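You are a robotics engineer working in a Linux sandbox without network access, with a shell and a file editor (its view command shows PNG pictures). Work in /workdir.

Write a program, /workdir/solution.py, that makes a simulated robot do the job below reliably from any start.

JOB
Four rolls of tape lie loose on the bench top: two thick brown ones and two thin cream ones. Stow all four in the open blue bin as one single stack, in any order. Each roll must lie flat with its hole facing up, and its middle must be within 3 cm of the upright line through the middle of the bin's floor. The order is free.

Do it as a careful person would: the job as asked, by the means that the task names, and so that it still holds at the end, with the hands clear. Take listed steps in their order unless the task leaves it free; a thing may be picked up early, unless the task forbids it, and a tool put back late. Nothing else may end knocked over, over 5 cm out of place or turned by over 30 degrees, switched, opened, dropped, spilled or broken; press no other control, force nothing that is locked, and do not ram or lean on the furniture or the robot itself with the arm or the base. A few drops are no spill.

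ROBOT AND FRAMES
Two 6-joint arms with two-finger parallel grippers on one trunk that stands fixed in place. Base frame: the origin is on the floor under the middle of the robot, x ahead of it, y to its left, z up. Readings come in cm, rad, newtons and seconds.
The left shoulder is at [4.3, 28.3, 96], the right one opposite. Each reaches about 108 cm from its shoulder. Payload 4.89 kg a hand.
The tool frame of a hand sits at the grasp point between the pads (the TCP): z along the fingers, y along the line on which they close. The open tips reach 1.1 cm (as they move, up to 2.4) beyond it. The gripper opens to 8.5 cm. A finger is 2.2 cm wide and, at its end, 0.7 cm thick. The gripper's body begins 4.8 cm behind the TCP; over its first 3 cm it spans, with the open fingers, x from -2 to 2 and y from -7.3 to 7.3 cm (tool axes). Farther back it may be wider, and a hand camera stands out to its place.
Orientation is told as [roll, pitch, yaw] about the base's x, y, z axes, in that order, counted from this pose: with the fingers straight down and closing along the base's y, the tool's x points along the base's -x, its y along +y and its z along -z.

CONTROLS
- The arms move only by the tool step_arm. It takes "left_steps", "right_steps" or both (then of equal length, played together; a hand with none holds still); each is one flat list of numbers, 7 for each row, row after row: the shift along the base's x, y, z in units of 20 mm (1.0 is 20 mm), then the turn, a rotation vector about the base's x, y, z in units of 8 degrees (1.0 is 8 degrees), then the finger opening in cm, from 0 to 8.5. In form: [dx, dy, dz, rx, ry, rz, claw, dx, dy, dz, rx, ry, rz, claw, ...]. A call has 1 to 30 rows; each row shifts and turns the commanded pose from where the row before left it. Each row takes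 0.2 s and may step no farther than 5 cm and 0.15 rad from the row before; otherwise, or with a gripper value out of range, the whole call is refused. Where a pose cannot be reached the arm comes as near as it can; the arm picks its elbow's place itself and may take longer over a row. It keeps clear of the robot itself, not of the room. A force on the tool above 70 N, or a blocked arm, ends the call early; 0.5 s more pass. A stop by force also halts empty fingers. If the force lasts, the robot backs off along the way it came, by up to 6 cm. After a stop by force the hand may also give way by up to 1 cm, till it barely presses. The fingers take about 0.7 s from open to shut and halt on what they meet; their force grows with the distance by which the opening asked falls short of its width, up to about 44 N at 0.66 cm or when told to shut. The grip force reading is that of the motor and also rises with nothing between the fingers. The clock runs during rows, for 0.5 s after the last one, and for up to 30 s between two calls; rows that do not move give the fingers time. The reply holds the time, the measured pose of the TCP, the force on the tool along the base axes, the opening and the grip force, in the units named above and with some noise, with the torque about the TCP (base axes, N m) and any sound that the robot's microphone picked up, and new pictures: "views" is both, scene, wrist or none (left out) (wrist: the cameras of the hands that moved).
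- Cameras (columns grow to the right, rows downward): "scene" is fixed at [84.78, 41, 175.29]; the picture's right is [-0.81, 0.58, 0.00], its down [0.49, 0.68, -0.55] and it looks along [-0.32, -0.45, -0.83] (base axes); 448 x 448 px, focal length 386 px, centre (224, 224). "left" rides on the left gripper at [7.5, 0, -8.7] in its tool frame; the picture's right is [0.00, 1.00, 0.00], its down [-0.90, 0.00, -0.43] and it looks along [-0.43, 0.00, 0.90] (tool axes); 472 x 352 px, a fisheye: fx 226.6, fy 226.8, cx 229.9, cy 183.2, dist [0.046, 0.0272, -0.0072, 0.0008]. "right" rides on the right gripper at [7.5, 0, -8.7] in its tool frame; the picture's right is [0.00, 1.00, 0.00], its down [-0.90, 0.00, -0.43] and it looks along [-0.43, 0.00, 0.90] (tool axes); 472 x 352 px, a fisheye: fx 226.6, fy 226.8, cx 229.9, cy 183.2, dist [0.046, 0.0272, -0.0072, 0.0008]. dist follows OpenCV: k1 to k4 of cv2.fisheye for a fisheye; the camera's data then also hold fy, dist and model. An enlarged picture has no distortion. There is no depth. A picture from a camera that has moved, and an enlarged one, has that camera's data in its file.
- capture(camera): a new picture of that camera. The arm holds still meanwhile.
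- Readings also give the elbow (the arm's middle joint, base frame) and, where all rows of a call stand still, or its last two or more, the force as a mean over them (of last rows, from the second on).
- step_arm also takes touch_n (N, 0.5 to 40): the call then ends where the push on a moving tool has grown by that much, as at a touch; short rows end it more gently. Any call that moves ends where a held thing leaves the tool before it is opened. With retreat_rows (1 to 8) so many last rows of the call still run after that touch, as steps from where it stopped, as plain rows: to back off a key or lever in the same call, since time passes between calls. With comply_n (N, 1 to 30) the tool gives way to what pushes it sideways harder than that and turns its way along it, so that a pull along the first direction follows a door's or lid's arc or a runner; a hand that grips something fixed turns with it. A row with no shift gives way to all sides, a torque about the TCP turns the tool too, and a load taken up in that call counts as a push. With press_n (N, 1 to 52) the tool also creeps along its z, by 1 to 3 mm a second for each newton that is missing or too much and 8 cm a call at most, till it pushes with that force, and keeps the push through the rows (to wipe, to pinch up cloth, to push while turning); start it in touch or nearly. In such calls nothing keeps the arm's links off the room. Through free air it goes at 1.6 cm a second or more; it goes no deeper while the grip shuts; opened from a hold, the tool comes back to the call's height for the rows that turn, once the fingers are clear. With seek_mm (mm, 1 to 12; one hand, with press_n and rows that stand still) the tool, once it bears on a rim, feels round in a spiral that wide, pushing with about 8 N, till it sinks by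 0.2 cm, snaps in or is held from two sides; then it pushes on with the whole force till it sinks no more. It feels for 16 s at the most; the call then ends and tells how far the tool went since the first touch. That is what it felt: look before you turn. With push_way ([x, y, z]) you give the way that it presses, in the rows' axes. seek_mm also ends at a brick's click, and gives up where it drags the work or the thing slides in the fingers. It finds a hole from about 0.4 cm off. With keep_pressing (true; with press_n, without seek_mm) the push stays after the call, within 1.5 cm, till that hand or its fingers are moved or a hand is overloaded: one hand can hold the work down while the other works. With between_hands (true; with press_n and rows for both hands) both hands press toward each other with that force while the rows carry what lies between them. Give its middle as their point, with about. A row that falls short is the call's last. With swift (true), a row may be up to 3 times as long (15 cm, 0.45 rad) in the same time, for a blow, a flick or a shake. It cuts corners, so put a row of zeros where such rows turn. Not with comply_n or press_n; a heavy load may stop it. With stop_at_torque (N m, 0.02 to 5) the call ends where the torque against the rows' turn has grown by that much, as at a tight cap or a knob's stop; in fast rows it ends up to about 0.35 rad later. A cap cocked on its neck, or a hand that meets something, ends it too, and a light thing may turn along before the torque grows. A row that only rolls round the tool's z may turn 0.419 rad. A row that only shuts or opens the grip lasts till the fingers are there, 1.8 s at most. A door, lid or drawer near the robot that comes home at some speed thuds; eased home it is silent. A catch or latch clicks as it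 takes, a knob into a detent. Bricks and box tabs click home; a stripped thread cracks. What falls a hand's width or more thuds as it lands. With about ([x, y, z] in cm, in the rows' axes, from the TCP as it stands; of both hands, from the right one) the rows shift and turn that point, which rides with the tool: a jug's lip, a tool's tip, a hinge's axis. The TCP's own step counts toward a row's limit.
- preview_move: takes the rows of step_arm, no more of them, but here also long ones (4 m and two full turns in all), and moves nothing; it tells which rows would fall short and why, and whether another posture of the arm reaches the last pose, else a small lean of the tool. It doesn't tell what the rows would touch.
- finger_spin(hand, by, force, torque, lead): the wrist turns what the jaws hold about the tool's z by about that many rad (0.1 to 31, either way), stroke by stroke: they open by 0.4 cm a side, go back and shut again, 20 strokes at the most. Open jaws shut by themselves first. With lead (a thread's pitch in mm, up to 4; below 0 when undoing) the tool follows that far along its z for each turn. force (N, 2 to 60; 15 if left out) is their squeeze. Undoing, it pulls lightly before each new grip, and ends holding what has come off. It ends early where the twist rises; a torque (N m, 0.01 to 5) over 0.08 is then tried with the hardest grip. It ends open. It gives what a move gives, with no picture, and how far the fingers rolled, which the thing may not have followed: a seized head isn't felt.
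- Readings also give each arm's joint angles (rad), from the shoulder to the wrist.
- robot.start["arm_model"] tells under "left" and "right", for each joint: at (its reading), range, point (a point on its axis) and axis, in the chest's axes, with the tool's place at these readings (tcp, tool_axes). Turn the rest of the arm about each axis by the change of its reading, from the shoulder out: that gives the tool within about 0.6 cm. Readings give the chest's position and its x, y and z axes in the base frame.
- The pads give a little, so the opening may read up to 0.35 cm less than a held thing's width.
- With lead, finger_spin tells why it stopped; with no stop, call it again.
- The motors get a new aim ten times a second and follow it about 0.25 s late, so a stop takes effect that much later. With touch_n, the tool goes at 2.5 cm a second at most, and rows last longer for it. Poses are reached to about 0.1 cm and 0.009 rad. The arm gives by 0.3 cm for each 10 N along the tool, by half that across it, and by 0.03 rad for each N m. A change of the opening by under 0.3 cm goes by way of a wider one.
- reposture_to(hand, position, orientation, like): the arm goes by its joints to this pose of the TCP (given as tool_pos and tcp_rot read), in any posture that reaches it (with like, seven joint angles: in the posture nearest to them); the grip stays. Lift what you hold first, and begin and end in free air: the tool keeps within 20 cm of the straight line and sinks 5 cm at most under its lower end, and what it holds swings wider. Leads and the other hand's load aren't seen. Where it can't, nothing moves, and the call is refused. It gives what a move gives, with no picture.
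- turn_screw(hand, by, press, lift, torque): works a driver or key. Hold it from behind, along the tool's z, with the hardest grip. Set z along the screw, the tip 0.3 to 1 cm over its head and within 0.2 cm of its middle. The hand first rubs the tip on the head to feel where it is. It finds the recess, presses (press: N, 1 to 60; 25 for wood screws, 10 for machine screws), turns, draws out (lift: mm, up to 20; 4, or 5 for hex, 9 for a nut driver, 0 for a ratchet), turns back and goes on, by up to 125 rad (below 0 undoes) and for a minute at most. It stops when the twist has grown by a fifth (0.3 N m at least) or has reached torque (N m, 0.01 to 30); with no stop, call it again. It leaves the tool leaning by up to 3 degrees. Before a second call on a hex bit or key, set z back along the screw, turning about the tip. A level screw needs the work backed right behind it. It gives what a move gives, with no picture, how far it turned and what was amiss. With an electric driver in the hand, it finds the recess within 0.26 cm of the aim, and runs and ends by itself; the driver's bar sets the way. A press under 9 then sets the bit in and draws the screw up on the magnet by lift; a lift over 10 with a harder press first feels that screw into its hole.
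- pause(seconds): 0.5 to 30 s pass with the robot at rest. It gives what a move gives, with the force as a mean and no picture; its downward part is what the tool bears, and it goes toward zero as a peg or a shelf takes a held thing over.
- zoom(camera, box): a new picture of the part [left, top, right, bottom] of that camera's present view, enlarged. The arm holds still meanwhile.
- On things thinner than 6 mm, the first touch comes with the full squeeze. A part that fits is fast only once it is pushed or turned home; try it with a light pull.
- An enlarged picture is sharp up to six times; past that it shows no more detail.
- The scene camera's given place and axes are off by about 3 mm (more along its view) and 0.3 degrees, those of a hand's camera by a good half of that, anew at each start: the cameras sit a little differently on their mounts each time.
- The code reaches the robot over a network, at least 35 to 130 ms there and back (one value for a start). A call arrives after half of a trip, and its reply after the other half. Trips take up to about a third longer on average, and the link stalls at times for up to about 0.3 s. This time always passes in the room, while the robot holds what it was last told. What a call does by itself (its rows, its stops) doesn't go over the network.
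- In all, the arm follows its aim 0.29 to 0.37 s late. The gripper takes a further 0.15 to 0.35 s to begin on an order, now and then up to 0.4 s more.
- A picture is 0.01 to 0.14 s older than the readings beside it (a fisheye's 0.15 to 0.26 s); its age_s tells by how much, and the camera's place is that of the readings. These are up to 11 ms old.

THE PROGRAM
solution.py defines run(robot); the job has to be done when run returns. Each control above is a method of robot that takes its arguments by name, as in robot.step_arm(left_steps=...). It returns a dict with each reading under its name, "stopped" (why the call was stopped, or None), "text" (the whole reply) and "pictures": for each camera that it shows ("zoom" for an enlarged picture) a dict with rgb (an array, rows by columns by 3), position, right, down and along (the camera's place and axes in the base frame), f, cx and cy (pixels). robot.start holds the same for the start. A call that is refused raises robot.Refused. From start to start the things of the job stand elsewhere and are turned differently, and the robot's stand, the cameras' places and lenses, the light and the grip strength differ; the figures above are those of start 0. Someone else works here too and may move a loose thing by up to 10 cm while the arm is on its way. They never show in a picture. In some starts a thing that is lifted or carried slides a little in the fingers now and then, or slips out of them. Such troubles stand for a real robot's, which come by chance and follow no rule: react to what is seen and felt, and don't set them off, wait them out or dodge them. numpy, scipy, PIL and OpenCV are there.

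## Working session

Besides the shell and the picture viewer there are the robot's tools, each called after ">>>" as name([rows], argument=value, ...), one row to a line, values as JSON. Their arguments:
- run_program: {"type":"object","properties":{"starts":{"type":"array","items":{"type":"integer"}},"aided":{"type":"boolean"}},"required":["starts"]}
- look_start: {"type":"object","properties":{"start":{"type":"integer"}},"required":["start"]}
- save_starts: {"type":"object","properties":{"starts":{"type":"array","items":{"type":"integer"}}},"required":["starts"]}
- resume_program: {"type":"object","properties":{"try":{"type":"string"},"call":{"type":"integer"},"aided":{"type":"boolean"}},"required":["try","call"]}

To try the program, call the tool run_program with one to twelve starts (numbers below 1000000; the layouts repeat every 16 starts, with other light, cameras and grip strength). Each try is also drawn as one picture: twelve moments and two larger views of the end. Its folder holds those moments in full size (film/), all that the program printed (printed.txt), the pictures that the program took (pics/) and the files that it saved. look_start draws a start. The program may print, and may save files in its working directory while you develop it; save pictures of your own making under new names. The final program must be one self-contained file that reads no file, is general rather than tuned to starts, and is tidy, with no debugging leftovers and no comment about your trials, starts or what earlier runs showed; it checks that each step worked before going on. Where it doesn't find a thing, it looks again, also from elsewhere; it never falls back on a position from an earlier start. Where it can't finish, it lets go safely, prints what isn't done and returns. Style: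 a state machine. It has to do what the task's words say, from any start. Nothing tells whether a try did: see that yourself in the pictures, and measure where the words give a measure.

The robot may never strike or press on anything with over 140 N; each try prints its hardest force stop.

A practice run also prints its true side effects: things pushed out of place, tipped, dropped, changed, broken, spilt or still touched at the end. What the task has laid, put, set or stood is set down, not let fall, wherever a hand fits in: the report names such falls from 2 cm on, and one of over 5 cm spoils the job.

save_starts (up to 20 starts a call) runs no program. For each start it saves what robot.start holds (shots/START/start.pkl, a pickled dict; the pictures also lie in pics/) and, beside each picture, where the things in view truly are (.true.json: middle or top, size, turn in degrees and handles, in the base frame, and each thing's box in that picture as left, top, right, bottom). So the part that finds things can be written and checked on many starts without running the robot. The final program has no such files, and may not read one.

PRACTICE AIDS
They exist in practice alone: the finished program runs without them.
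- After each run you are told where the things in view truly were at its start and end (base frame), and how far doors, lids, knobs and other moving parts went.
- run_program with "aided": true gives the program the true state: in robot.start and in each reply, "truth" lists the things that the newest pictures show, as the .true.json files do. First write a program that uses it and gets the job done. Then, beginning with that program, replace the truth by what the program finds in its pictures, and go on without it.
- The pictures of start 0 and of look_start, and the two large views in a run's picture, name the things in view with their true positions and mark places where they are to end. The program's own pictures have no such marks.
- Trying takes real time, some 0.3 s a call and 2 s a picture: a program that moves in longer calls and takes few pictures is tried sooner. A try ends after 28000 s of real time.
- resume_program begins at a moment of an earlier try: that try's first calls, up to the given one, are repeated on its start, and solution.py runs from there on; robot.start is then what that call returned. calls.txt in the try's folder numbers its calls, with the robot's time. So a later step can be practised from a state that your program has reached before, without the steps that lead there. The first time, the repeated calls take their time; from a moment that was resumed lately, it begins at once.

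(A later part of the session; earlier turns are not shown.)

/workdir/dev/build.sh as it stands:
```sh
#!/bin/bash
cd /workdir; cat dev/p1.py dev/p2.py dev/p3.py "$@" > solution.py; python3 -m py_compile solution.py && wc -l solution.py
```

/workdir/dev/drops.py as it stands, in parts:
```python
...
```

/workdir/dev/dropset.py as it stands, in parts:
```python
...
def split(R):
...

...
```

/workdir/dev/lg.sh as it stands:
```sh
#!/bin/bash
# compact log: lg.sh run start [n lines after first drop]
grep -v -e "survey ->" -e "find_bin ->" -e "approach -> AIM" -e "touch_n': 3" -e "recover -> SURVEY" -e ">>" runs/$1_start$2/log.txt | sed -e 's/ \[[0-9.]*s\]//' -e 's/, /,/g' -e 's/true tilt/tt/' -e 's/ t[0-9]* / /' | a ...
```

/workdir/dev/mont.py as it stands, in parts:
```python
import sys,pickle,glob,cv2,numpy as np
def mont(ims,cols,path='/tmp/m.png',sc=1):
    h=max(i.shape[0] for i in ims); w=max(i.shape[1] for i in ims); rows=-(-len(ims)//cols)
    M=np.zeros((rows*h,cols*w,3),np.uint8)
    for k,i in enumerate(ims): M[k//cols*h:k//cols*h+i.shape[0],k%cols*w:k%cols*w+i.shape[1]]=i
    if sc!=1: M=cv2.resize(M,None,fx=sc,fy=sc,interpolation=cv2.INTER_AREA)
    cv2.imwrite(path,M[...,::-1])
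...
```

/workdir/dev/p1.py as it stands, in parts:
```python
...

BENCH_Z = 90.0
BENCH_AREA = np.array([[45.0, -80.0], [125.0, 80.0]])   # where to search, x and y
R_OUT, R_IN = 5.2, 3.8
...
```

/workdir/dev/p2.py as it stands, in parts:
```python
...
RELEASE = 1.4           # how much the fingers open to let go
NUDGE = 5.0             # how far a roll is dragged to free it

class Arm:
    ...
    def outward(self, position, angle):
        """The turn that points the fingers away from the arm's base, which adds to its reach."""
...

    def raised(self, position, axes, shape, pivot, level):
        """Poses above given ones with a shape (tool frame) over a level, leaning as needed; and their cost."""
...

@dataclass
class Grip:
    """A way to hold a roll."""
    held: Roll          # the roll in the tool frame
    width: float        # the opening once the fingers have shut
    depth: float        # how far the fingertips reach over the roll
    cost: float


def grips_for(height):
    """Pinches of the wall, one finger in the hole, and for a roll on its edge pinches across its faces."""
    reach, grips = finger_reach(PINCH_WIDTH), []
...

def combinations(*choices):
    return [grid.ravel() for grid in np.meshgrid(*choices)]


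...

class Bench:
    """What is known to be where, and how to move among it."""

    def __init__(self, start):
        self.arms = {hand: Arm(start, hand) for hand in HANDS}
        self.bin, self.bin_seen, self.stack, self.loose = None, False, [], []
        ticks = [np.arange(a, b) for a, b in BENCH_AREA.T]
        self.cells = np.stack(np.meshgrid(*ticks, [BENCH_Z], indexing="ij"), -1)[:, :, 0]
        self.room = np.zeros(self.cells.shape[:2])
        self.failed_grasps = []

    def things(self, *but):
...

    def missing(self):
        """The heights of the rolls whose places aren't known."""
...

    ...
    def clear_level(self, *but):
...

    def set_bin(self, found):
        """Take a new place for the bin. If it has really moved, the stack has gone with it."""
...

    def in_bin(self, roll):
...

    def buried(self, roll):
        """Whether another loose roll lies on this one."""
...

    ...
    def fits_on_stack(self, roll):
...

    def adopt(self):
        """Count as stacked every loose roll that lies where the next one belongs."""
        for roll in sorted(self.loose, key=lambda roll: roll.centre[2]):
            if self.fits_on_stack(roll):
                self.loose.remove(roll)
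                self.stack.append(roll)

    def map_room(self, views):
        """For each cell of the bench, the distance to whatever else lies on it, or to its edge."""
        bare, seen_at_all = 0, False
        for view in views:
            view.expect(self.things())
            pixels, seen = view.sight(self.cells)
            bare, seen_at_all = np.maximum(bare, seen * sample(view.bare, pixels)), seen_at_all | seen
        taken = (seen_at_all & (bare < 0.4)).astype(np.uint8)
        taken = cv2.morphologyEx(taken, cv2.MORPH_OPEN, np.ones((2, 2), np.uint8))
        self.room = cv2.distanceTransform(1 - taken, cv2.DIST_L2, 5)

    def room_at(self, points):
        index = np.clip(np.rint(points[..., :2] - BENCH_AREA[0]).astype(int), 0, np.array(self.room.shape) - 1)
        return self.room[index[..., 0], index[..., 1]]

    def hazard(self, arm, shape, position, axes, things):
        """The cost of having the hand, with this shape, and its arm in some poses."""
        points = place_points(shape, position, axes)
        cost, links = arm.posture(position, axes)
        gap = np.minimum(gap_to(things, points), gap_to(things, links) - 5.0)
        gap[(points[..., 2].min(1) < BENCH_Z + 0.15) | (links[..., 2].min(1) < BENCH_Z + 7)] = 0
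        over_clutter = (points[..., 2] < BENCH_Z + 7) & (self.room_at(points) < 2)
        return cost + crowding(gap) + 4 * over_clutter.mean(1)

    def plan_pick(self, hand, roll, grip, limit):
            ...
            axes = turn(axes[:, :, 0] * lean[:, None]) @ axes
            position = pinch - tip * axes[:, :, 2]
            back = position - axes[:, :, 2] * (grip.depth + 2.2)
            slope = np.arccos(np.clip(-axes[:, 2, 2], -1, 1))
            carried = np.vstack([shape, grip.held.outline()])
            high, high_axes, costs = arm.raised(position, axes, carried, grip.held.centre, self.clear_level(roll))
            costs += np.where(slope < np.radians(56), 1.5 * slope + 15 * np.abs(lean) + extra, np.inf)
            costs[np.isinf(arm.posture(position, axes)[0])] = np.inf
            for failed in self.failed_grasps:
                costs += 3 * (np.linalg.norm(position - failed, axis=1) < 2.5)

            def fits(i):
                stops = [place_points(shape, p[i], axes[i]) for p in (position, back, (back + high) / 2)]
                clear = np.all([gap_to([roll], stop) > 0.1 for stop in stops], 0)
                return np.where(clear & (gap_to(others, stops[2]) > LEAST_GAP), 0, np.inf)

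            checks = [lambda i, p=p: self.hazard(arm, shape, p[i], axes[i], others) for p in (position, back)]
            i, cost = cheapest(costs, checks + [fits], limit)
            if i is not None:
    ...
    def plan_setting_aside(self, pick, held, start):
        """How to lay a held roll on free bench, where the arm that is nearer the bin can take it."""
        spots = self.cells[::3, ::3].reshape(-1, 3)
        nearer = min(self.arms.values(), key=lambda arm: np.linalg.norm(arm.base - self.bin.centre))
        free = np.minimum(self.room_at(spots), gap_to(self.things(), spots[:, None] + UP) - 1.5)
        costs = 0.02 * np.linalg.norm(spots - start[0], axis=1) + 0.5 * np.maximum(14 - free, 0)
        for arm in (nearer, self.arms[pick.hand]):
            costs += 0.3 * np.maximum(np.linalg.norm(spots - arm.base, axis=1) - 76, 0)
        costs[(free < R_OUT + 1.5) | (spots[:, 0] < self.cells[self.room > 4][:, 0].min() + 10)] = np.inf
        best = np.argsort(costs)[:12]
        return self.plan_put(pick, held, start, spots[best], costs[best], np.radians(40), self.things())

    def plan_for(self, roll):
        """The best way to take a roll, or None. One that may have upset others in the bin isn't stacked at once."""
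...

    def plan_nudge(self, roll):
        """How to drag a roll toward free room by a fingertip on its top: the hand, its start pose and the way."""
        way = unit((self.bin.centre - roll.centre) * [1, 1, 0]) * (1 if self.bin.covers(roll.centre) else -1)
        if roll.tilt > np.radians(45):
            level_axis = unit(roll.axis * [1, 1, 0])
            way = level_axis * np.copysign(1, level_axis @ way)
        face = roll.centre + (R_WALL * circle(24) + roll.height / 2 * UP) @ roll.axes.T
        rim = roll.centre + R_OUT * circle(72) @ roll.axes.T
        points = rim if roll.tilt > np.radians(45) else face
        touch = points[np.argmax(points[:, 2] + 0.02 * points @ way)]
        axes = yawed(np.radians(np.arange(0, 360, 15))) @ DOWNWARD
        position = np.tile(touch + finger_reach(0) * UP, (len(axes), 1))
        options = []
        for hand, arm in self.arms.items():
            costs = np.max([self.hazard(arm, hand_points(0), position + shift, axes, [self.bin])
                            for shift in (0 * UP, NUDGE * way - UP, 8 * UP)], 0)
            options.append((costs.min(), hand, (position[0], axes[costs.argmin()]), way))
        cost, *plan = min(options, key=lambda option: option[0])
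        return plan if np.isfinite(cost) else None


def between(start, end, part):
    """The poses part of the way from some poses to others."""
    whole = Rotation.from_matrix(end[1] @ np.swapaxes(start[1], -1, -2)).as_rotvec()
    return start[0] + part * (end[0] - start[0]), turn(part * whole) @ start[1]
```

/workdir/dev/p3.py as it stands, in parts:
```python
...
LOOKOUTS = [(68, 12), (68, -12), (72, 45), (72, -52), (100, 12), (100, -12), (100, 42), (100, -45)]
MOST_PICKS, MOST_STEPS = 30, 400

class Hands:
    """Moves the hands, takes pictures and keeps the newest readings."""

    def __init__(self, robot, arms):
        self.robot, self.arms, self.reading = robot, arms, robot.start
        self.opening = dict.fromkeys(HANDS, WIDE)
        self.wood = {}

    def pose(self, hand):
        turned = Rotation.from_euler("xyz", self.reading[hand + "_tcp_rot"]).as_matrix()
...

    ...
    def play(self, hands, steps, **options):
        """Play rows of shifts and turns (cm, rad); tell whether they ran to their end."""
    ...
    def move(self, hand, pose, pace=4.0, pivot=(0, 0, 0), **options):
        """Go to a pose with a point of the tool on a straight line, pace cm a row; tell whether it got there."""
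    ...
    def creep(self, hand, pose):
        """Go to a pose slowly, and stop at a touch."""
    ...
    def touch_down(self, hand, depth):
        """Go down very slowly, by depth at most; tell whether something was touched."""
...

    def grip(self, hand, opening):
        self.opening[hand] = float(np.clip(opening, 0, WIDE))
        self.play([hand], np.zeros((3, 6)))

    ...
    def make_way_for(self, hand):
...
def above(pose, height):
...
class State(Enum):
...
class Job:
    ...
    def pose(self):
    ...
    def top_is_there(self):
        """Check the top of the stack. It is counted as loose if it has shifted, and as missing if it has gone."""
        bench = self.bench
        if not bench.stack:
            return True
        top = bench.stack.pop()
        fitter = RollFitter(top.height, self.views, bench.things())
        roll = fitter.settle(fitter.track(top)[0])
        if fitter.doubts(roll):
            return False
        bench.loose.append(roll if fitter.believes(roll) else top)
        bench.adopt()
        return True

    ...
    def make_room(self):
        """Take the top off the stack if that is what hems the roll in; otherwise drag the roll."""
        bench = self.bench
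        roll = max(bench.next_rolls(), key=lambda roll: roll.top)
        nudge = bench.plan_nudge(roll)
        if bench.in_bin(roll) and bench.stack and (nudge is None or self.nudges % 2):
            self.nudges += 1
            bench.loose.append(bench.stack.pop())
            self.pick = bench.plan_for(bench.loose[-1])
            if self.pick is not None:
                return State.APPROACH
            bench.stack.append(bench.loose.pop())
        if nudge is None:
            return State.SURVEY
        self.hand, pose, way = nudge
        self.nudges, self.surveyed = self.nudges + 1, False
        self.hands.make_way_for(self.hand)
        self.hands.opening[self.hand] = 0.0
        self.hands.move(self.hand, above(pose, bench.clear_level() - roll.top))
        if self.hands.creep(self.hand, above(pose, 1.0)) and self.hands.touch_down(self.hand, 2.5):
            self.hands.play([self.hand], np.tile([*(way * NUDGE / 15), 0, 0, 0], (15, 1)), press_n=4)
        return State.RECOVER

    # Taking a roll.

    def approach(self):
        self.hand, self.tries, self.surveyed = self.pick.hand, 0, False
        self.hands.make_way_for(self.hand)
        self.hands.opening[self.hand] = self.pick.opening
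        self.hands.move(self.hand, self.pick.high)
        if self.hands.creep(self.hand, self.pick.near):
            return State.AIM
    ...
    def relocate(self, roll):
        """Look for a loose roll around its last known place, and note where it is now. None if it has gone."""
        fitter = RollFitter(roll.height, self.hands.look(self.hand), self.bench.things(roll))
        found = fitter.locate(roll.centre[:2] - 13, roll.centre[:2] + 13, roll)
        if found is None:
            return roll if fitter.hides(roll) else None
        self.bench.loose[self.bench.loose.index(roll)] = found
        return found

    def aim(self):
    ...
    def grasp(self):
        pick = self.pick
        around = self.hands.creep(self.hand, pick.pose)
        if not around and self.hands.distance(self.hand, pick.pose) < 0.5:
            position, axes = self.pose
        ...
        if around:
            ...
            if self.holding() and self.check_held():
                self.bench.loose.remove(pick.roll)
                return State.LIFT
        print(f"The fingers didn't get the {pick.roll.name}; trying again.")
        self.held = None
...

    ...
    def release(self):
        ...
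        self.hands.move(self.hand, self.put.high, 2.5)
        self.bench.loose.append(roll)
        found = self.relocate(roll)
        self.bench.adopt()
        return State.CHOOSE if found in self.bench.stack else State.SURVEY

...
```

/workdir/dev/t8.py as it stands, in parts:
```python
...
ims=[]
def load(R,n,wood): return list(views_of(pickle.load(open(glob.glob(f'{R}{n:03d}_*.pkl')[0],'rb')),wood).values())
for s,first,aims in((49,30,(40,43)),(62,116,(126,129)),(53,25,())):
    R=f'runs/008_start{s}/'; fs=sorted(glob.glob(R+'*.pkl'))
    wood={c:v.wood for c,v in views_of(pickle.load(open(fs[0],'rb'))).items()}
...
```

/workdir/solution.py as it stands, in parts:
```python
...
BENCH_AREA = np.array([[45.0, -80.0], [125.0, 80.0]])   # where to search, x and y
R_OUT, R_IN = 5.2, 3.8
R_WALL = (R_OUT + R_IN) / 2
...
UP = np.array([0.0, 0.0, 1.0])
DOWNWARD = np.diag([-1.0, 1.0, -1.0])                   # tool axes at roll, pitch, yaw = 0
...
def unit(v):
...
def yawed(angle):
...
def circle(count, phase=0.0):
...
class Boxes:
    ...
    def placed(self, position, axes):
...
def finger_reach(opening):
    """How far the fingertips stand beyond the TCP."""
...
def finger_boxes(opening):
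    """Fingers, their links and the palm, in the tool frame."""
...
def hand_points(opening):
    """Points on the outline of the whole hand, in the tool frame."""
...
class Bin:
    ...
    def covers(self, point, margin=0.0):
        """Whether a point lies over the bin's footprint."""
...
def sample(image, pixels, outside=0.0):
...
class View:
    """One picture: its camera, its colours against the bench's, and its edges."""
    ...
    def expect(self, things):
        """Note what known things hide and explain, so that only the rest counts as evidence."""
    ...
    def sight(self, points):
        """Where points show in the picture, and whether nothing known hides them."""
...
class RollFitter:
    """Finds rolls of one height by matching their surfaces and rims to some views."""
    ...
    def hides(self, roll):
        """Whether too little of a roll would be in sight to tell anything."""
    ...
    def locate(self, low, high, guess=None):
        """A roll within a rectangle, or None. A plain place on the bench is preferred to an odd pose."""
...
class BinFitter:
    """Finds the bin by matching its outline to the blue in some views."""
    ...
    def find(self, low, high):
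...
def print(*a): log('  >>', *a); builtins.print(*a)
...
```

```bash
cd /workdir && ls runs/008_start54 | grep -v pkl; cat runs/008_start54/printed.txt | head -20; dev/lg.sh 008 54 70
```

```text
calls.txt
film
film.png
log.txt
pics
printed.txt
solution.py
The brown roll isn't where it was; looking again.
The cream roll slipped out of the fingers; looking for it.
The cream roll isn't where it was; looking again.
The brown roll slipped out of the fingers; looking for it.
The brown roll isn't where it was; looking again.
The brown roll isn't where it was; looking again.
The brown roll isn't where it was; looking again.
The brown roll isn't where it was; looking again.
The brown roll isn't where it was; looking again.
The brown roll isn't where it was; looking again.
The brown roll slipped out of the fingers; looking for it.
Done: the four rolls are stacked in the bin.
DELIBERATE DROP,stack 2 cm before end 2.7
#68 carry -> RECOVER 
#79 find_rolls -> CHOOSE stack 4.8@[84.3,-2.5,92.8]/0(err [0.3,-0.2,0.0] tt 0) loose 1.9@[92.3,32.1,91.0]/0 1.9@[84.2,-2.8,101.0]/0 4.8@[84.4,-2.7,99.1]/0
#79 choose -> APPROACH right 1.9@[84.2,-2.8,101.0]/0 w1.55 d1.65 slope 10 cost 13.7 direct False
#85 aim -> SURVEY 1.9@[84.2,-2.8,101.0]/0(err [0.3,-0.2,-0.0] tt 0)
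#96 find_rolls -> SEARCH stack  loose 1.9@[92.3,32.0,91.0]/0 1.9@[84.3,-2.8,100.7]/1 4.8@[84.3,-2.8,97.4]/1
#99 search -> FIND_ROLLS 
#99 find_rolls -> SEARCH stack  loose 1.9@[92.3,32.0,91.0]/0 1.9@[84.3,-2.8,100.7]/1 4.8@[84.3,-2.8,97.4]/1
#102 search -> FIND_ROLLS 
#102 find_rolls -> SEARCH stack  loose 1.9@[92.3,32.0,91.0]/0 1.9@[84.3,-2.8,100.7]/1 4.8@[84.3,-2.8,97.4]/1
#105 search -> FIND_ROLLS 
#105 find_rolls -> SEARCH stack  loose 1.9@[92.3,32.0,91.0]/0 1.9@[84.3,-2.8,100.7]/1 4.8@[84.3,-2.8,97.4]/1
#108 search -> FIND_ROLLS 
#108 find_rolls -> SEARCH stack  loose 1.9@[92.3,32.0,91.0]/0 1.9@[84.3,-2.8,100.7]/1 4.8@[84.3,-2.8,97.4]/1
#111 search -> FIND_ROLLS 
#111 find_rolls -> SEARCH stack  loose 1.9@[92.3,32.0,91.0]/0 1.9@[84.3,-2.8,100.7]/1 4.8@[84.3,-2.8,97.4]/1
#114 search -> FIND_ROLLS 
#114 find_rolls -> SEARCH stack  loose 1.9@[92.3,32.0,91.0]/0 1.9@[84.3,-2.8,100.7]/1 4.8@[84.3,-2.8,97.4]/1
#117 search -> FIND_ROLLS 
#117 find_rolls -> SEARCH stack  loose 1.9@[92.3,32.0,91.0]/0 1.9@[84.3,-2.8,100.7]/1 4.8@[84.3,-2.8,97.4]/1
#120 search -> FIND_ROLLS 
#120 find_rolls -> SEARCH stack  loose 1.9@[92.3,32.0,91.0]/0 1.9@[84.3,-2.8,100.7]/1 4.8@[84.3,-2.8,97.4]/1
#120 search -> CHOOSE 
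#120 choose -> APPROACH right 1.9@[84.3,-2.8,100.7]/1 w1.55 d1.65 slope 11 cost 13.4 direct False
#124 aim -> GRASP 1.9@[84.2,-2.7,100.9]/0(err [0.3,-0.1,-0.1] tt 0)
#127 grasp -> LIFT 1.9@[84.2,-2.7,100.9]/0(err [-0.1,0.0,-0.1] tt 0) depth 1.6 w 1.64
#129 lift -> CARRY 1.9@[84.3,-2.7,106.7]/1(err [-0.1,0.1,-0.1] tt 2) depth 1.6 w 1.64
#131 carry -> PLACE 1.9@[71.8,-29.0,106.4]/0(err [-0.1,0.1,-0.1] tt 0) depth 1.6 w 1.64 put 1.9@[72.0,-29.0,91.0]/0 cost 0.6 stack False
#135 place -> RELEASE 1.9@[72.1,-28.9,90.9]/0(err [-0.2,0.1,-0.1] tt 0) depth 1.6 w 1.64
#137 release -> RECOVER stack  loose 1.9@[92.3,32.0,91.0]/0 4.8@[84.3,-2.8,97.4]/1
#149 find_rolls -> CHOOSE stack  loose 4.8@[84.2,-1.8,97.3]/1 4.8@[84.1,-2.2,93.3]/8 1.9@[72.7,-29.2,91.0]/0 1.9@[92.3,32.1,91.0]/0
#149 choose -> APPROACH right 4.8@[84.2,-1.8,97.3]/1 w1.55 d3.2 slope 10 cost 13.1 direct False
#153 aim -> GRASP 4.8@[84.1,-1.8,97.5]/0(err [0.3,-0.1,-0.1] tt 0)
#156 grasp -> LIFT 4.8@[84.7,-1.7,97.4]/1(err [0.3,-0.0,-0.2] tt 0) depth 3.0 w 1.71
#158 lift -> CARRY 4.8@[84.5,-2.0,108.1]/1(err [0.3,-0.1,-0.2] tt 0) depth 3.0 w 1.71
#160 carry -> PLACE 4.8@[81.0,-47.2,107.8]/0(err [0.2,-0.2,-0.2] tt 1) depth 3.0 w 1.71 put 4.8@[81.0,-47.0,92.4]/0 cost 1.2 stack False
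#164 place -> RELEASE 4.8@[81.2,-46.8,92.3]/0(err [0.2,-0.1,-0.2] tt 1) depth 3.0 w 1.71
#166 release -> RECOVER stack  loose 4.8@[84.1,-2.2,93.3]/8 1.9@[72.7,-29.2,91.0]/0 1.9@[92.3,32.1,91.0]/0
#178 find_rolls -> CHOOSE stack 4.8@[84.3,-2.5,92.8]/0(err [0.3,-0.2,0.0] tt 0) loose 4.8@[81.3,-46.8,92.4]/0 1.9@[72.7,-29.2,91.0]/0 1.9@[92.3,32.1,91.0]/0
#178 choose -> APPROACH right 4.8@[81.3,-46.8,92.4]/0 w1.55 d3.2 slope 0 cost 1.4 direct True
#182 aim -> GRASP 4.8@[81.1,-46.9,92.4]/0(err [0.2,-0.2,0.0] tt 0)
#185 grasp -> LIFT 4.8@[81.1,-46.9,92.4]/0(err [-0.0,0.2,0.0] tt 0) depth 3.2 w 1.66
#187 lift -> CARRY 4.8@[81.1,-46.6,108.1]/0(err [0.0,0.1,-0.0] tt 0) depth 3.2 w 1.66
DELIBERATE DROP,stack 1 cm before end 6.0
#189 carry -> RECOVER 
#200 find_rolls -> CHOOSE stack 4.8@[84.2,-2.3,92.8]/0(err [0.3,-0.2,0.0] tt 0) loose 4.8@[86.6,-10.3,95.3]/89 1.9@[72.6,-29.2,91.0]/0 1.9@[92.3,32.1,91.0]/0
#200 choose -> APPROACH right 4.8@[86.6,-10.3,95.3]/89 w4.8 d2.0 slope 11 cost 15.7 direct False
#206 aim -> SURVEY 4.8@[86.6,-10.3,95.3]/89(err [0.2,-0.2,-0.3] tt 90)
#217 find_rolls -> CHOOSE stack 4.8@[84.3,-2.3,92.8]/0(err [0.4,-0.2,0.0] tt 0) loose 4.8@[86.6,-10.3,95.3]/90 1.9@[72.7,-29.2,91.0]/0 1.9@[92.3,32.0,91.0]/0
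#217 choose -> APPROACH right 4.8@[86.6,-10.3,95.3]/90 w4.8 d2.0 slope 11 cost 18.8 direct False
#223 aim -> SURVEY 4.8@[86.6,-10.3,95.3]/90(err [0.2,-0.2,-0.3] tt 90)
#234 find_rolls -> CHOOSE stack 4.8@[84.2,-2.3,92.8]/0(err [0.3,-0.2,0.0] tt 0) loose 4.8@[86.6,-10.3,95.3]/89 1.9@[72.6,-29.2,91.0]/0 1.9@[92.3,32.0,91.0]/0
#234 choose -> APPROACH right 4.8@[86.6,-10.3,95.3]/89 w4.8 d2.0 slope 10 cost 21.7 direct False
#240 aim -> SURVEY 4.8@[86.6,-10.3,95.3]/89(err [0.2,-0.2,-0.3] tt 90)
#251 find_rolls -> CHOOSE stack 4.8@[84.2,-2.3,92.8]/0(err [0.3,-0.2,0.0] tt 0) loose 4.8@[86.6,-10.3,95.3]/89 1.9@[72.7,-29.2,91.0]/0 1.9@[92.2,32.1,91.0]/0
#251 choose -> APPROACH right 4.8@[86.6,-10.3,95.3]/89 w4.8 d2.0 slope 11 cost 24.7 direct False
#257 aim -> SURVEY 4.8@[86.6,-10.3,95.3]/89(err [0.2,-0.2,-0.3] tt 90)
#268 find_rolls -> CHOOSE stack 4.8@[84.2,-2.3,92.8]/0(err [0.3,-0.2,0.0] tt 0) loose 4.8@[86.6,-10.3,95.3]/89 1.9@[72.7,-29.2,91.0]/0 1.9@[92.3,32.1,91.0]/0
#268 choose -> APPROACH right 4.8@[86.6,-10.3,95.3]/89 w4.8 d2.0 slope 11 cost 27.8 direct False
#274 aim -> SURVEY 4.8@[86.6,-10.3,95.3]/89(err [0.2,-0.2,-0.3] tt 90)
#285 find_rolls -> CHOOSE stack 4.8@[84.2,-2.3,92.8]/0(err [0.3,-0.2,0.0] tt 0) loose 4.8@[86.6,-10.3,95.3]/89 1.9@[72.7,-29.2,91.0]/0 1.9@[92.2,32.1,91.0]/0
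#285 choose -> APPROACH right 4.8@[86.6,-10.3,95.3]/89 w4.8 d2.0 slope 11 cost 30.7 direct False
#291 aim -> SURVEY 4.8@[86.6,-10.3,95.3]/89(err [0.2,-0.2,-0.3] tt 90)
#302 find_rolls -> CHOOSE stack 4.8@[84.2,-2.3,92.8]/0(err [0.3,-0.2,0.0] tt 0) loose 4.8@[86.6,-10.3,95.3]/89 1.9@[72.7,-29.2,91.0]/0 1.9@[92.3,32.1,91.0]/0
#302 choose -> APPROACH right 4.8@[86.6,-10.3,95.3]/89 w4.8 d2.0 slope 11 cost 33.7 direct False
#306 aim -> GRASP 4.8@[86.6,-10.3,95.3]/89(err [0.2,-0.2,-0.3] tt 90)
#309 grasp -> LIFT 4.8@[86.6,-10.3,95.3]/89(err [0.1,0.2,-0.3] tt 91) depth 2.0 w 4.83
#312 lift -> CARRY 4.8@[86.7,-10.0,110.6]/89(err [0.0,0.2,-0.2] tt 91) depth 2.0 w 4.83
#314 carry -> PLACE 4.8@[81.1,-47.2,110.0]/26(err [0.2,-0.1,-0.3] tt 26) depth 2.0 w 4.83 put 4.8@[81.0,-47.0,94.4]/26 cost 10.6 stack False
#318 place -> RELEASE 4.8@[80.9,-46.8,94.1]/26(err [0.1,-0.1,-0.3] tt 26) depth 2.0 w 4.83
```

```bash
cd /workdir && python3 - <<'E'
def sub(path, old, new):
    s=open(path).read(); assert s.count(old)==1,(path,old[:50],s.count(old)); open(path,'w').write(s.replace(old,new))
def span(path,a,b):
    s=open(path).read(); return s[s.index(a):s.index(b,s.index(a))]
P2,P3='dev/p2.py','dev/p3.py'
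sub(P2,"NUDGE = 5.0             # how far a roll is dragged to free it","NUDGE = 6.5             # how far a roll is dragged to free it, or to lay it over")
sub(P2,"""        self.bin, self.bin_seen, self.stack, self.loose = None, False, [], []
""","""        self.bin, self.bin_seen, self.stack, self.loose = None, False, [], []
        self.placed = 0     # how many rolls have been set down on the stack
""")
sub(P2,"        self.room = np.zeros(self.cells.shape[:2])\n","        self.to_clutter = self.room = np.zeros(self.cells.shape[:2])\n")
sub(P2,'''        """Count as stacked every loose roll that lies where the next one belongs."""
        for roll in sorted(self.loose, key=lambda roll: roll.centre[2]):
            if self.fits_on_stack(roll):''','''        """Count as stacked what was set down and lies where it belongs. What merely fell there stays loose."""
        for roll in sorted(self.loose, key=lambda roll: roll.centre[2]):
            if len(self.stack) < self.placed and self.fits_on_stack(roll):''')
sub(P2,span(P2,"    def map_room(self, views):","    def hazard("),'''    def map_room(self, views):
        """For each cell of the bench, the distance to unknown things on it, and to anything but bare wood."""
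        bare, seen_at_all = 0, False
        for view in views:
            view.expect(self.things())
            pixels, seen = view.sight(self.cells)
            bare, seen_at_all = np.maximum(bare, seen * sample(view.bare, pixels)), seen_at_all | seen
        self.to_clutter, self.room = distance_to(seen_at_all & (bare < 0.4)), distance_to(bare < 0.4)

    def read_map(self, cells, points):
        index = np.clip(np.rint(points[..., :2] - BENCH_AREA[0]).astype(int), 0, np.array(cells.shape) - 1)
        return cells[index[..., 0], index[..., 1]]

''')
sub(P2,"(self.room_at(points) < 2)","(self.read_map(self.to_clutter, points) < 2)")
sub(P2,'''class Bench:
''','''def distance_to(taken):
    """For each cell of a map, the distance to the nearest patch of taken cells or to the border."""
    patches = cv2.morphologyEx(taken.astype(np.uint8), cv2.MORPH_OPEN, np.ones((2, 2), np.uint8))
    return cv2.distanceTransform(np.pad(1 - patches, 1), cv2.DIST_L2, 5)[1:-1, 1:-1]


class Bench:
''')
sub(P2,"""            for failed in self.failed_grasps:
                costs += 3 * (np.linalg.norm(position - failed, axis=1) < 2.5)
""","""            failures = sum(np.linalg.norm(position - failed, axis=1) < 2.5 for failed in self.failed_grasps)
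            costs += np.where(failures < 3, 3 * failures, np.inf)
""")
sub(P2,"np.minimum(self.room_at(spots), gap_to","np.minimum(self.read_map(self.room, spots), gap_to")
sub(P2,"        costs[(free < R_OUT + 1.5) | (spots[:, 0] < self.cells[self.room > 4][:, 0].min() + 10)] = np.inf\n","        costs[free < R_OUT + 1.5] = np.inf\n")
sub(P2,span(P2,"    def plan_nudge(self, roll):","def between(start"),'''    def plan_nudge(self, roll):
        """How to drag a roll toward free room by a fingertip on its top, or None."""
        way = unit((self.bin.centre - roll.centre) * [1, 1, 0]) * (1 if self.bin.covers(roll.centre) else -1)
        points = R_WALL * circle(72) + roll.height / 2 * UP
        if roll.tilt > np.radians(45):
            level_axis = unit(roll.axis * [1, 1, 0])
            way, points = level_axis * np.copysign(1, level_axis @ way), R_OUT * circle(72)
        points = roll.centre + points @ roll.axes.T
        touch = points[np.argmax(points[:, 2] + 0.02 * points @ way)]
        yaw, lean = combinations(np.radians(np.arange(0, 360, 15)), np.radians([0, 10, 20]))
        shape, nudges = hand_points(0), []
        for hand, arm in self.arms.items():
            axes = arm.outward(touch, lean) @ yawed(yaw) @ DOWNWARD
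            position = touch - finger_reach(0) * axes[:, :, 2]
            high, high_axes, costs = arm.raised(position, axes, shape, np.zeros(3), self.clear_level())
            costs += 3 * lean + np.max([self.hazard(arm, shape, position + shift, axes, [self.bin])
                                        for shift in (0 * UP, 2 * UP, NUDGE * way)], 0)
            i = costs.argmin()
            nudges.append(Nudge(hand, (position[i], axes[i]), (high[i], high_axes[i]), way, costs[i]))
        best = min(nudges, key=lambda nudge: nudge.cost)
        return best if np.isfinite(best.cost) else None


''')
sub(P2,'''def combinations(''','''@dataclass
class Nudge:
    """How to drag a roll: the shut fingers go from high to the pose on its top, and then along the way."""
    hand: str
    pose: tuple
    high: tuple
    way: np.ndarray
    cost: float


def combinations(''')
sub(P3,"MOST_PICKS, MOST_STEPS = 30, 400","MOST_PICKS, MOST_NUDGES, MOST_STEPS = 30, 8, 400")
sub(P3,'''        if not bench.stack:
            return True
        top''','''        if not bench.stack or bench.buried(bench.stack[-1]):
            return True
        top''')
sub(P3,span(P3,"        nudge = bench.plan_nudge(roll)","    # Taking a roll."),'''        nudge = bench.plan_nudge(roll)
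        self.nudges += 1
        if self.nudges > MOST_NUDGES:
            return State.FINISH
        if bench.in_bin(roll) and bench.stack and (nudge is None or self.nudges % 2 == 0):
            bench.loose.append(bench.stack.pop())
            self.pick = bench.plan_for(bench.loose[-1])
            if self.pick is not None:
                return State.APPROACH
            bench.stack.append(bench.loose.pop())
        if nudge is None:
            return State.SURVEY
        self.hand, self.surveyed = nudge.hand, False
        self.hands.make_way_for(self.hand)
        self.hands.opening[self.hand] = 0.0
        self.hands.move(self.hand, nudge.high)
        if self.hands.creep(self.hand, above(nudge.pose, 1.0)) and self.hands.touch_down(self.hand, 2.5):
            self.hands.drag(self.hand, NUDGE * nudge.way)
        bench.failed_grasps.clear()
        return State.RECOVER

''')
sub(P3,'''    def grip(self, hand, opening):''','''    def drag(self, hand, shift):
        """Go sideways slowly while pressing down lightly."""
        self.play([hand], np.tile([*shift / 20, 0, 0, 0], (20, 1)), press_n=4, push_way=[0, 0, -1])

    def grip(self, hand, opening):''')
sub(P3,'''        found = fitter.locate(roll.centre[:2] - 13, roll.centre[:2] + 13, roll)
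        if found is None:
            return roll if fitter.hides(roll) else None
        self.bench.loose[self.bench.loose.index(roll)] = found
        return found
''','''        found = roll if fitter.hides(roll) else fitter.locate(roll.centre[:2] - 13, roll.centre[:2] + 13, roll)
        if found is not None:
            self.bench.loose[self.bench.loose.index(roll)] = found
        return found
''')
sub(P3,'''                self.bench.loose.remove(pick.roll)
''','''                self.bench.loose.remove(pick.roll)
                self.bench.placed = len(self.bench.stack)
''')
sub(P3,'''        self.bench.loose.append(roll)
        found = self.relocate(roll)''','''        self.bench.loose.append(roll)
        self.bench.placed += 1
        found = self.relocate(roll)''')
E
dev/build.sh
cat > dev/t9.py <<'E'
from vis import *
import importlib.util
spec=importlib.util.spec_from_file_location('sol','/workdir/solution.py'); S=importlib.util.module_from_spec(spec); sys.modules['sol']=S; spec.loader.exec_module(S)
start=pickle.load(open(glob.glob('shots/*/start.pkl')[0],'rb'))
def load(R,n,wood):
    d=pickle.load(open(glob.glob(f'{R}{n:03d}_*.pkl')[0],'rb'))
    return {c:S.View(p,wood.get(c),None if c=='scene' else S.finger_boxes(d[c+'_width']).placed(*pose(d,c))) for c,p in d['pictures'].items()}
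ims=[]
for s,first in((53,25),(54,0),(49,30),(52,0),(55,0),(62,116)):
    R=f'runs/008_start{s}/'; fs=sorted(glob.glob(R+'*.pkl'))
    ns=[int(f.split('/')[-1][:3]) for f in fs]; i=min(range(len(ns)),key=lambda k:abs(ns[k]-first) if 'survey' in fs[k] else 999)
    wood={c:v.wood for c,v in load(R,ns[0],{}).items()}
    V=[v for n in ns[i:i+4] for v in load(R,n,wood).values()]
    st=pickle.load(open(glob.glob(f'shots/{s%16}/start.pkl')[0],'rb')) if glob.glob(f'shots/{s%16}/start.pkl') else start
    B=S.Bench(st); B.set_bin(S.BinFitter(V).find(*S.BENCH_AREA))
    for h in B.missing():
        r=S.RollFitter(h,V,B.things()).locate(*S.BENCH_AREA)
        if r is not None: B.loose.append(r)
    B.map_room(V)
    for r in B.loose:
        if B.in_bin(r):
            p=B.plan_for(r); n=B.plan_nudge(r); print(s,r.centre.round(1),np.degrees(r.tilt).round(),p and (p.hand,p.grip.width,p.cost),n and (n.hand,n.pose[0].round(1),n.pose[1][:,2].round(2),n.way.round(2),round(n.cost,1)))
    im=np.hstack([cv2.applyColorMap(np.clip(m*16,0,255).astype(np.uint8),cv2.COLORMAP_JET)[...,::-1] for m in (B.to_clutter,B.room)])
    ims.append(cv2.resize(im,None,fx=2,fy=2,interpolation=cv2.INTER_NEAREST))
cv2.imwrite('/tmp/m.png',np.vstack([np.hstack(ims[i:i+2]) for i in (0,2,4)])[...,::-1])
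E
python3 dev/t9.py
```

```text
1518 solution.py
53 [83.9 -1.1 95.8] 89.0 None ('right', array([ 83.6,  -1.1, 103.4]), array([ 0.15,  0.08, -0.98]), array([ 0.73, -0.68,  0.  ]), np.float64(1.1))
49 [70.9 -7.1 95.5] 90.0 ('right', 4.8, np.float64(15.43616701181433)) None
62 [81.8 -4.3 95.5] 90.0 ('right', 4.8, np.float64(16.238165994861006)) None
```

View /tmp/m.png

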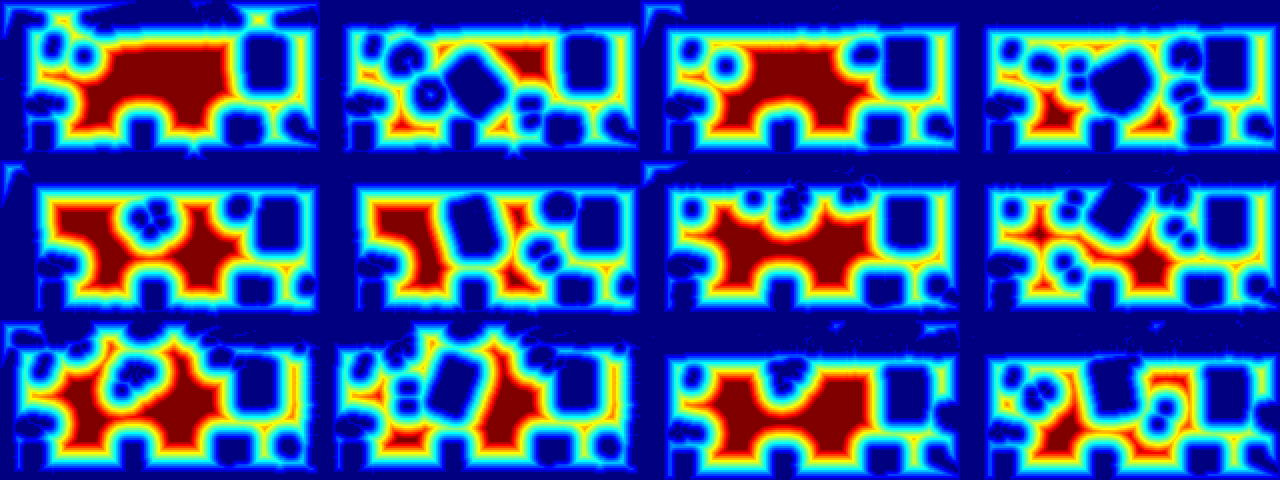

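```bash
cd /workdir && cat > dev/ed.py <<'E'
def sub(path, old, new):
    s=open(path).read(); assert s.count(old)==1,(path,old[:50],s.count(old)); open(path,'w').write(s.replace(old,new))
def span(path,a,b):
    s=open(path).read(); return s[s.index(a):s.index(b,s.index(a))]
P1,P2,P3='dev/p1.py','dev/p2.py','dev/p3.py'
E
python3 - <<'E'
import sys; sys.path.insert(0,'dev')
from ed import *
sub(P2,"""        costs[free < R_OUT + 1.5] = np.inf
""","""        costs += 0.3 * np.maximum(BENCH_FRONT + 15 - spots[:, 0], 0)
        costs[free < R_OUT + 1.5] = np.inf
""")
sub(P1,"BENCH_Z = 90.0\n","BENCH_Z, BENCH_FRONT = 90.0, 58.0                       # its top, and about where its near edge is\n")
sub(P2,span(P2,"        yaw, lean = combinations(np.radians(np.arange(0, 360, 15)), np.radians([0, 10, 20]))","        best = min(nudges"),'''        yaw, lean, part = combinations(np.radians(np.arange(0, 360, 15)), np.radians([0, 10, 20]), [1.0, 0.7, 0.4])
        shape, shifts, nudges = hand_points(0), np.outer(part, NUDGE * way), []
        for hand, arm in self.arms.items():
            axes = arm.outward(touch, lean) @ yawed(yaw) @ DOWNWARD
            position = touch - finger_reach(0) * axes[:, :, 2]
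            high, high_axes, costs = arm.raised(position, axes, shape, np.zeros(3), self.clear_level())
            costs += 3 * lean + 10 * (1 - part) + np.max([self.hazard(arm, shape, stop, axes, [self.bin]) for stop
                                                          in (position + 2 * UP, position, position + shifts)], 0)
            i = costs.argmin()
            nudges.append(Nudge(hand, (position[i], axes[i]), (high[i], high_axes[i]), shifts[i], costs[i]))
''')
sub(P2,"and then along the way.","and then sideways by the shift.")
sub(P2,"    way: np.ndarray\n","    shift: np.ndarray\n")
sub(P3,"NUDGE * nudge.way","nudge.shift")
E
sed -i 's/n.way/n.shift/' dev/t9.py; dev/build.sh; python3 dev/t9.py; dev/lg.sh 008 53 8; sed -n 1,45p runs/008_start53/calls.txt | cut -c1-110 | tail -25
```

```text
1519 solution.py
53 [83.9 -1.1 95.8] 89.0 None ('right', array([ 83.6,  -1.1, 103.4]), array([ 0.15,  0.08, -0.98]), array([ 4.76, -4.43,  0.  ]), np.float64(1.1))
49 [70.9 -7.1 95.5] 90.0 ('right', 4.8, np.float64(15.43616701181433)) ('left', array([ 71.1,  -7. , 103.1]), array([ 0.,  0., -1.]), array([-1.36,  4.34, -0.  ]), np.float64(3.2))
62 [81.8 -4.3 95.5] 90.0 ('right', 4.8, np.float64(16.238165994861006)) ('right', array([ 82. ,  -4.4, 103.1]), array([ 0.,  0., -1.]), array([-1.73, -4.21, -0.  ]), np.float64(3.8))
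DELIBERATE DROP,stack 0 cm before end 8.2
#22 carry -> RECOVER 
#33 find_rolls -> CHOOSE stack  loose 4.8@[73.0,-37.4,92.4]/0 4.8@[83.8,-1.1,95.9]/90 1.9@[99.0,23.5,91.0]/0 1.9@[90.2,-25.9,91.0]/0
#33 choose -> MAKE_ROOM 
#33 make_room -> SURVEY 
#44 find_rolls -> CHOOSE stack  loose 4.8@[73.1,-37.4,92.4]/0 4.8@[83.8,-1.1,95.8]/89 1.9@[99.0,23.5,91.0]/0 1.9@[90.2,-26.0,91.0]/0
#44 choose -> MAKE_ROOM 
#44 make_room -> SURVEY 
21 69.3 s step_arm
22 71.0 s step_arm
23 72.1 s step_arm
24 74.8 s step_arm
25 77.8 s step_arm
26 79.7 s step_arm
27 84.1 s step_arm
28 86.8 s step_arm
29 88.8 s step_arm
30 89.9 s step_arm
31 91.0 s step_arm
32 94.3 s step_arm
33 98.5 s step_arm
34 100.4 s step_arm
35 128.6 s step_arm
36 131.5 s step_arm
37 133.4 s step_arm
38 138.8 s step_arm
39 140.9 s step_arm
40 142.0 s step_arm
41 143.9 s step_arm
42 145.9 s step_arm
43 149.2 s step_arm
44 153.4 s step_arm
45 155.3 s step_arm
```

```bash
cd /workdir && dev/build.sh dev/wrap.py dev/drops.py
```

```text
1590 solution.py
```

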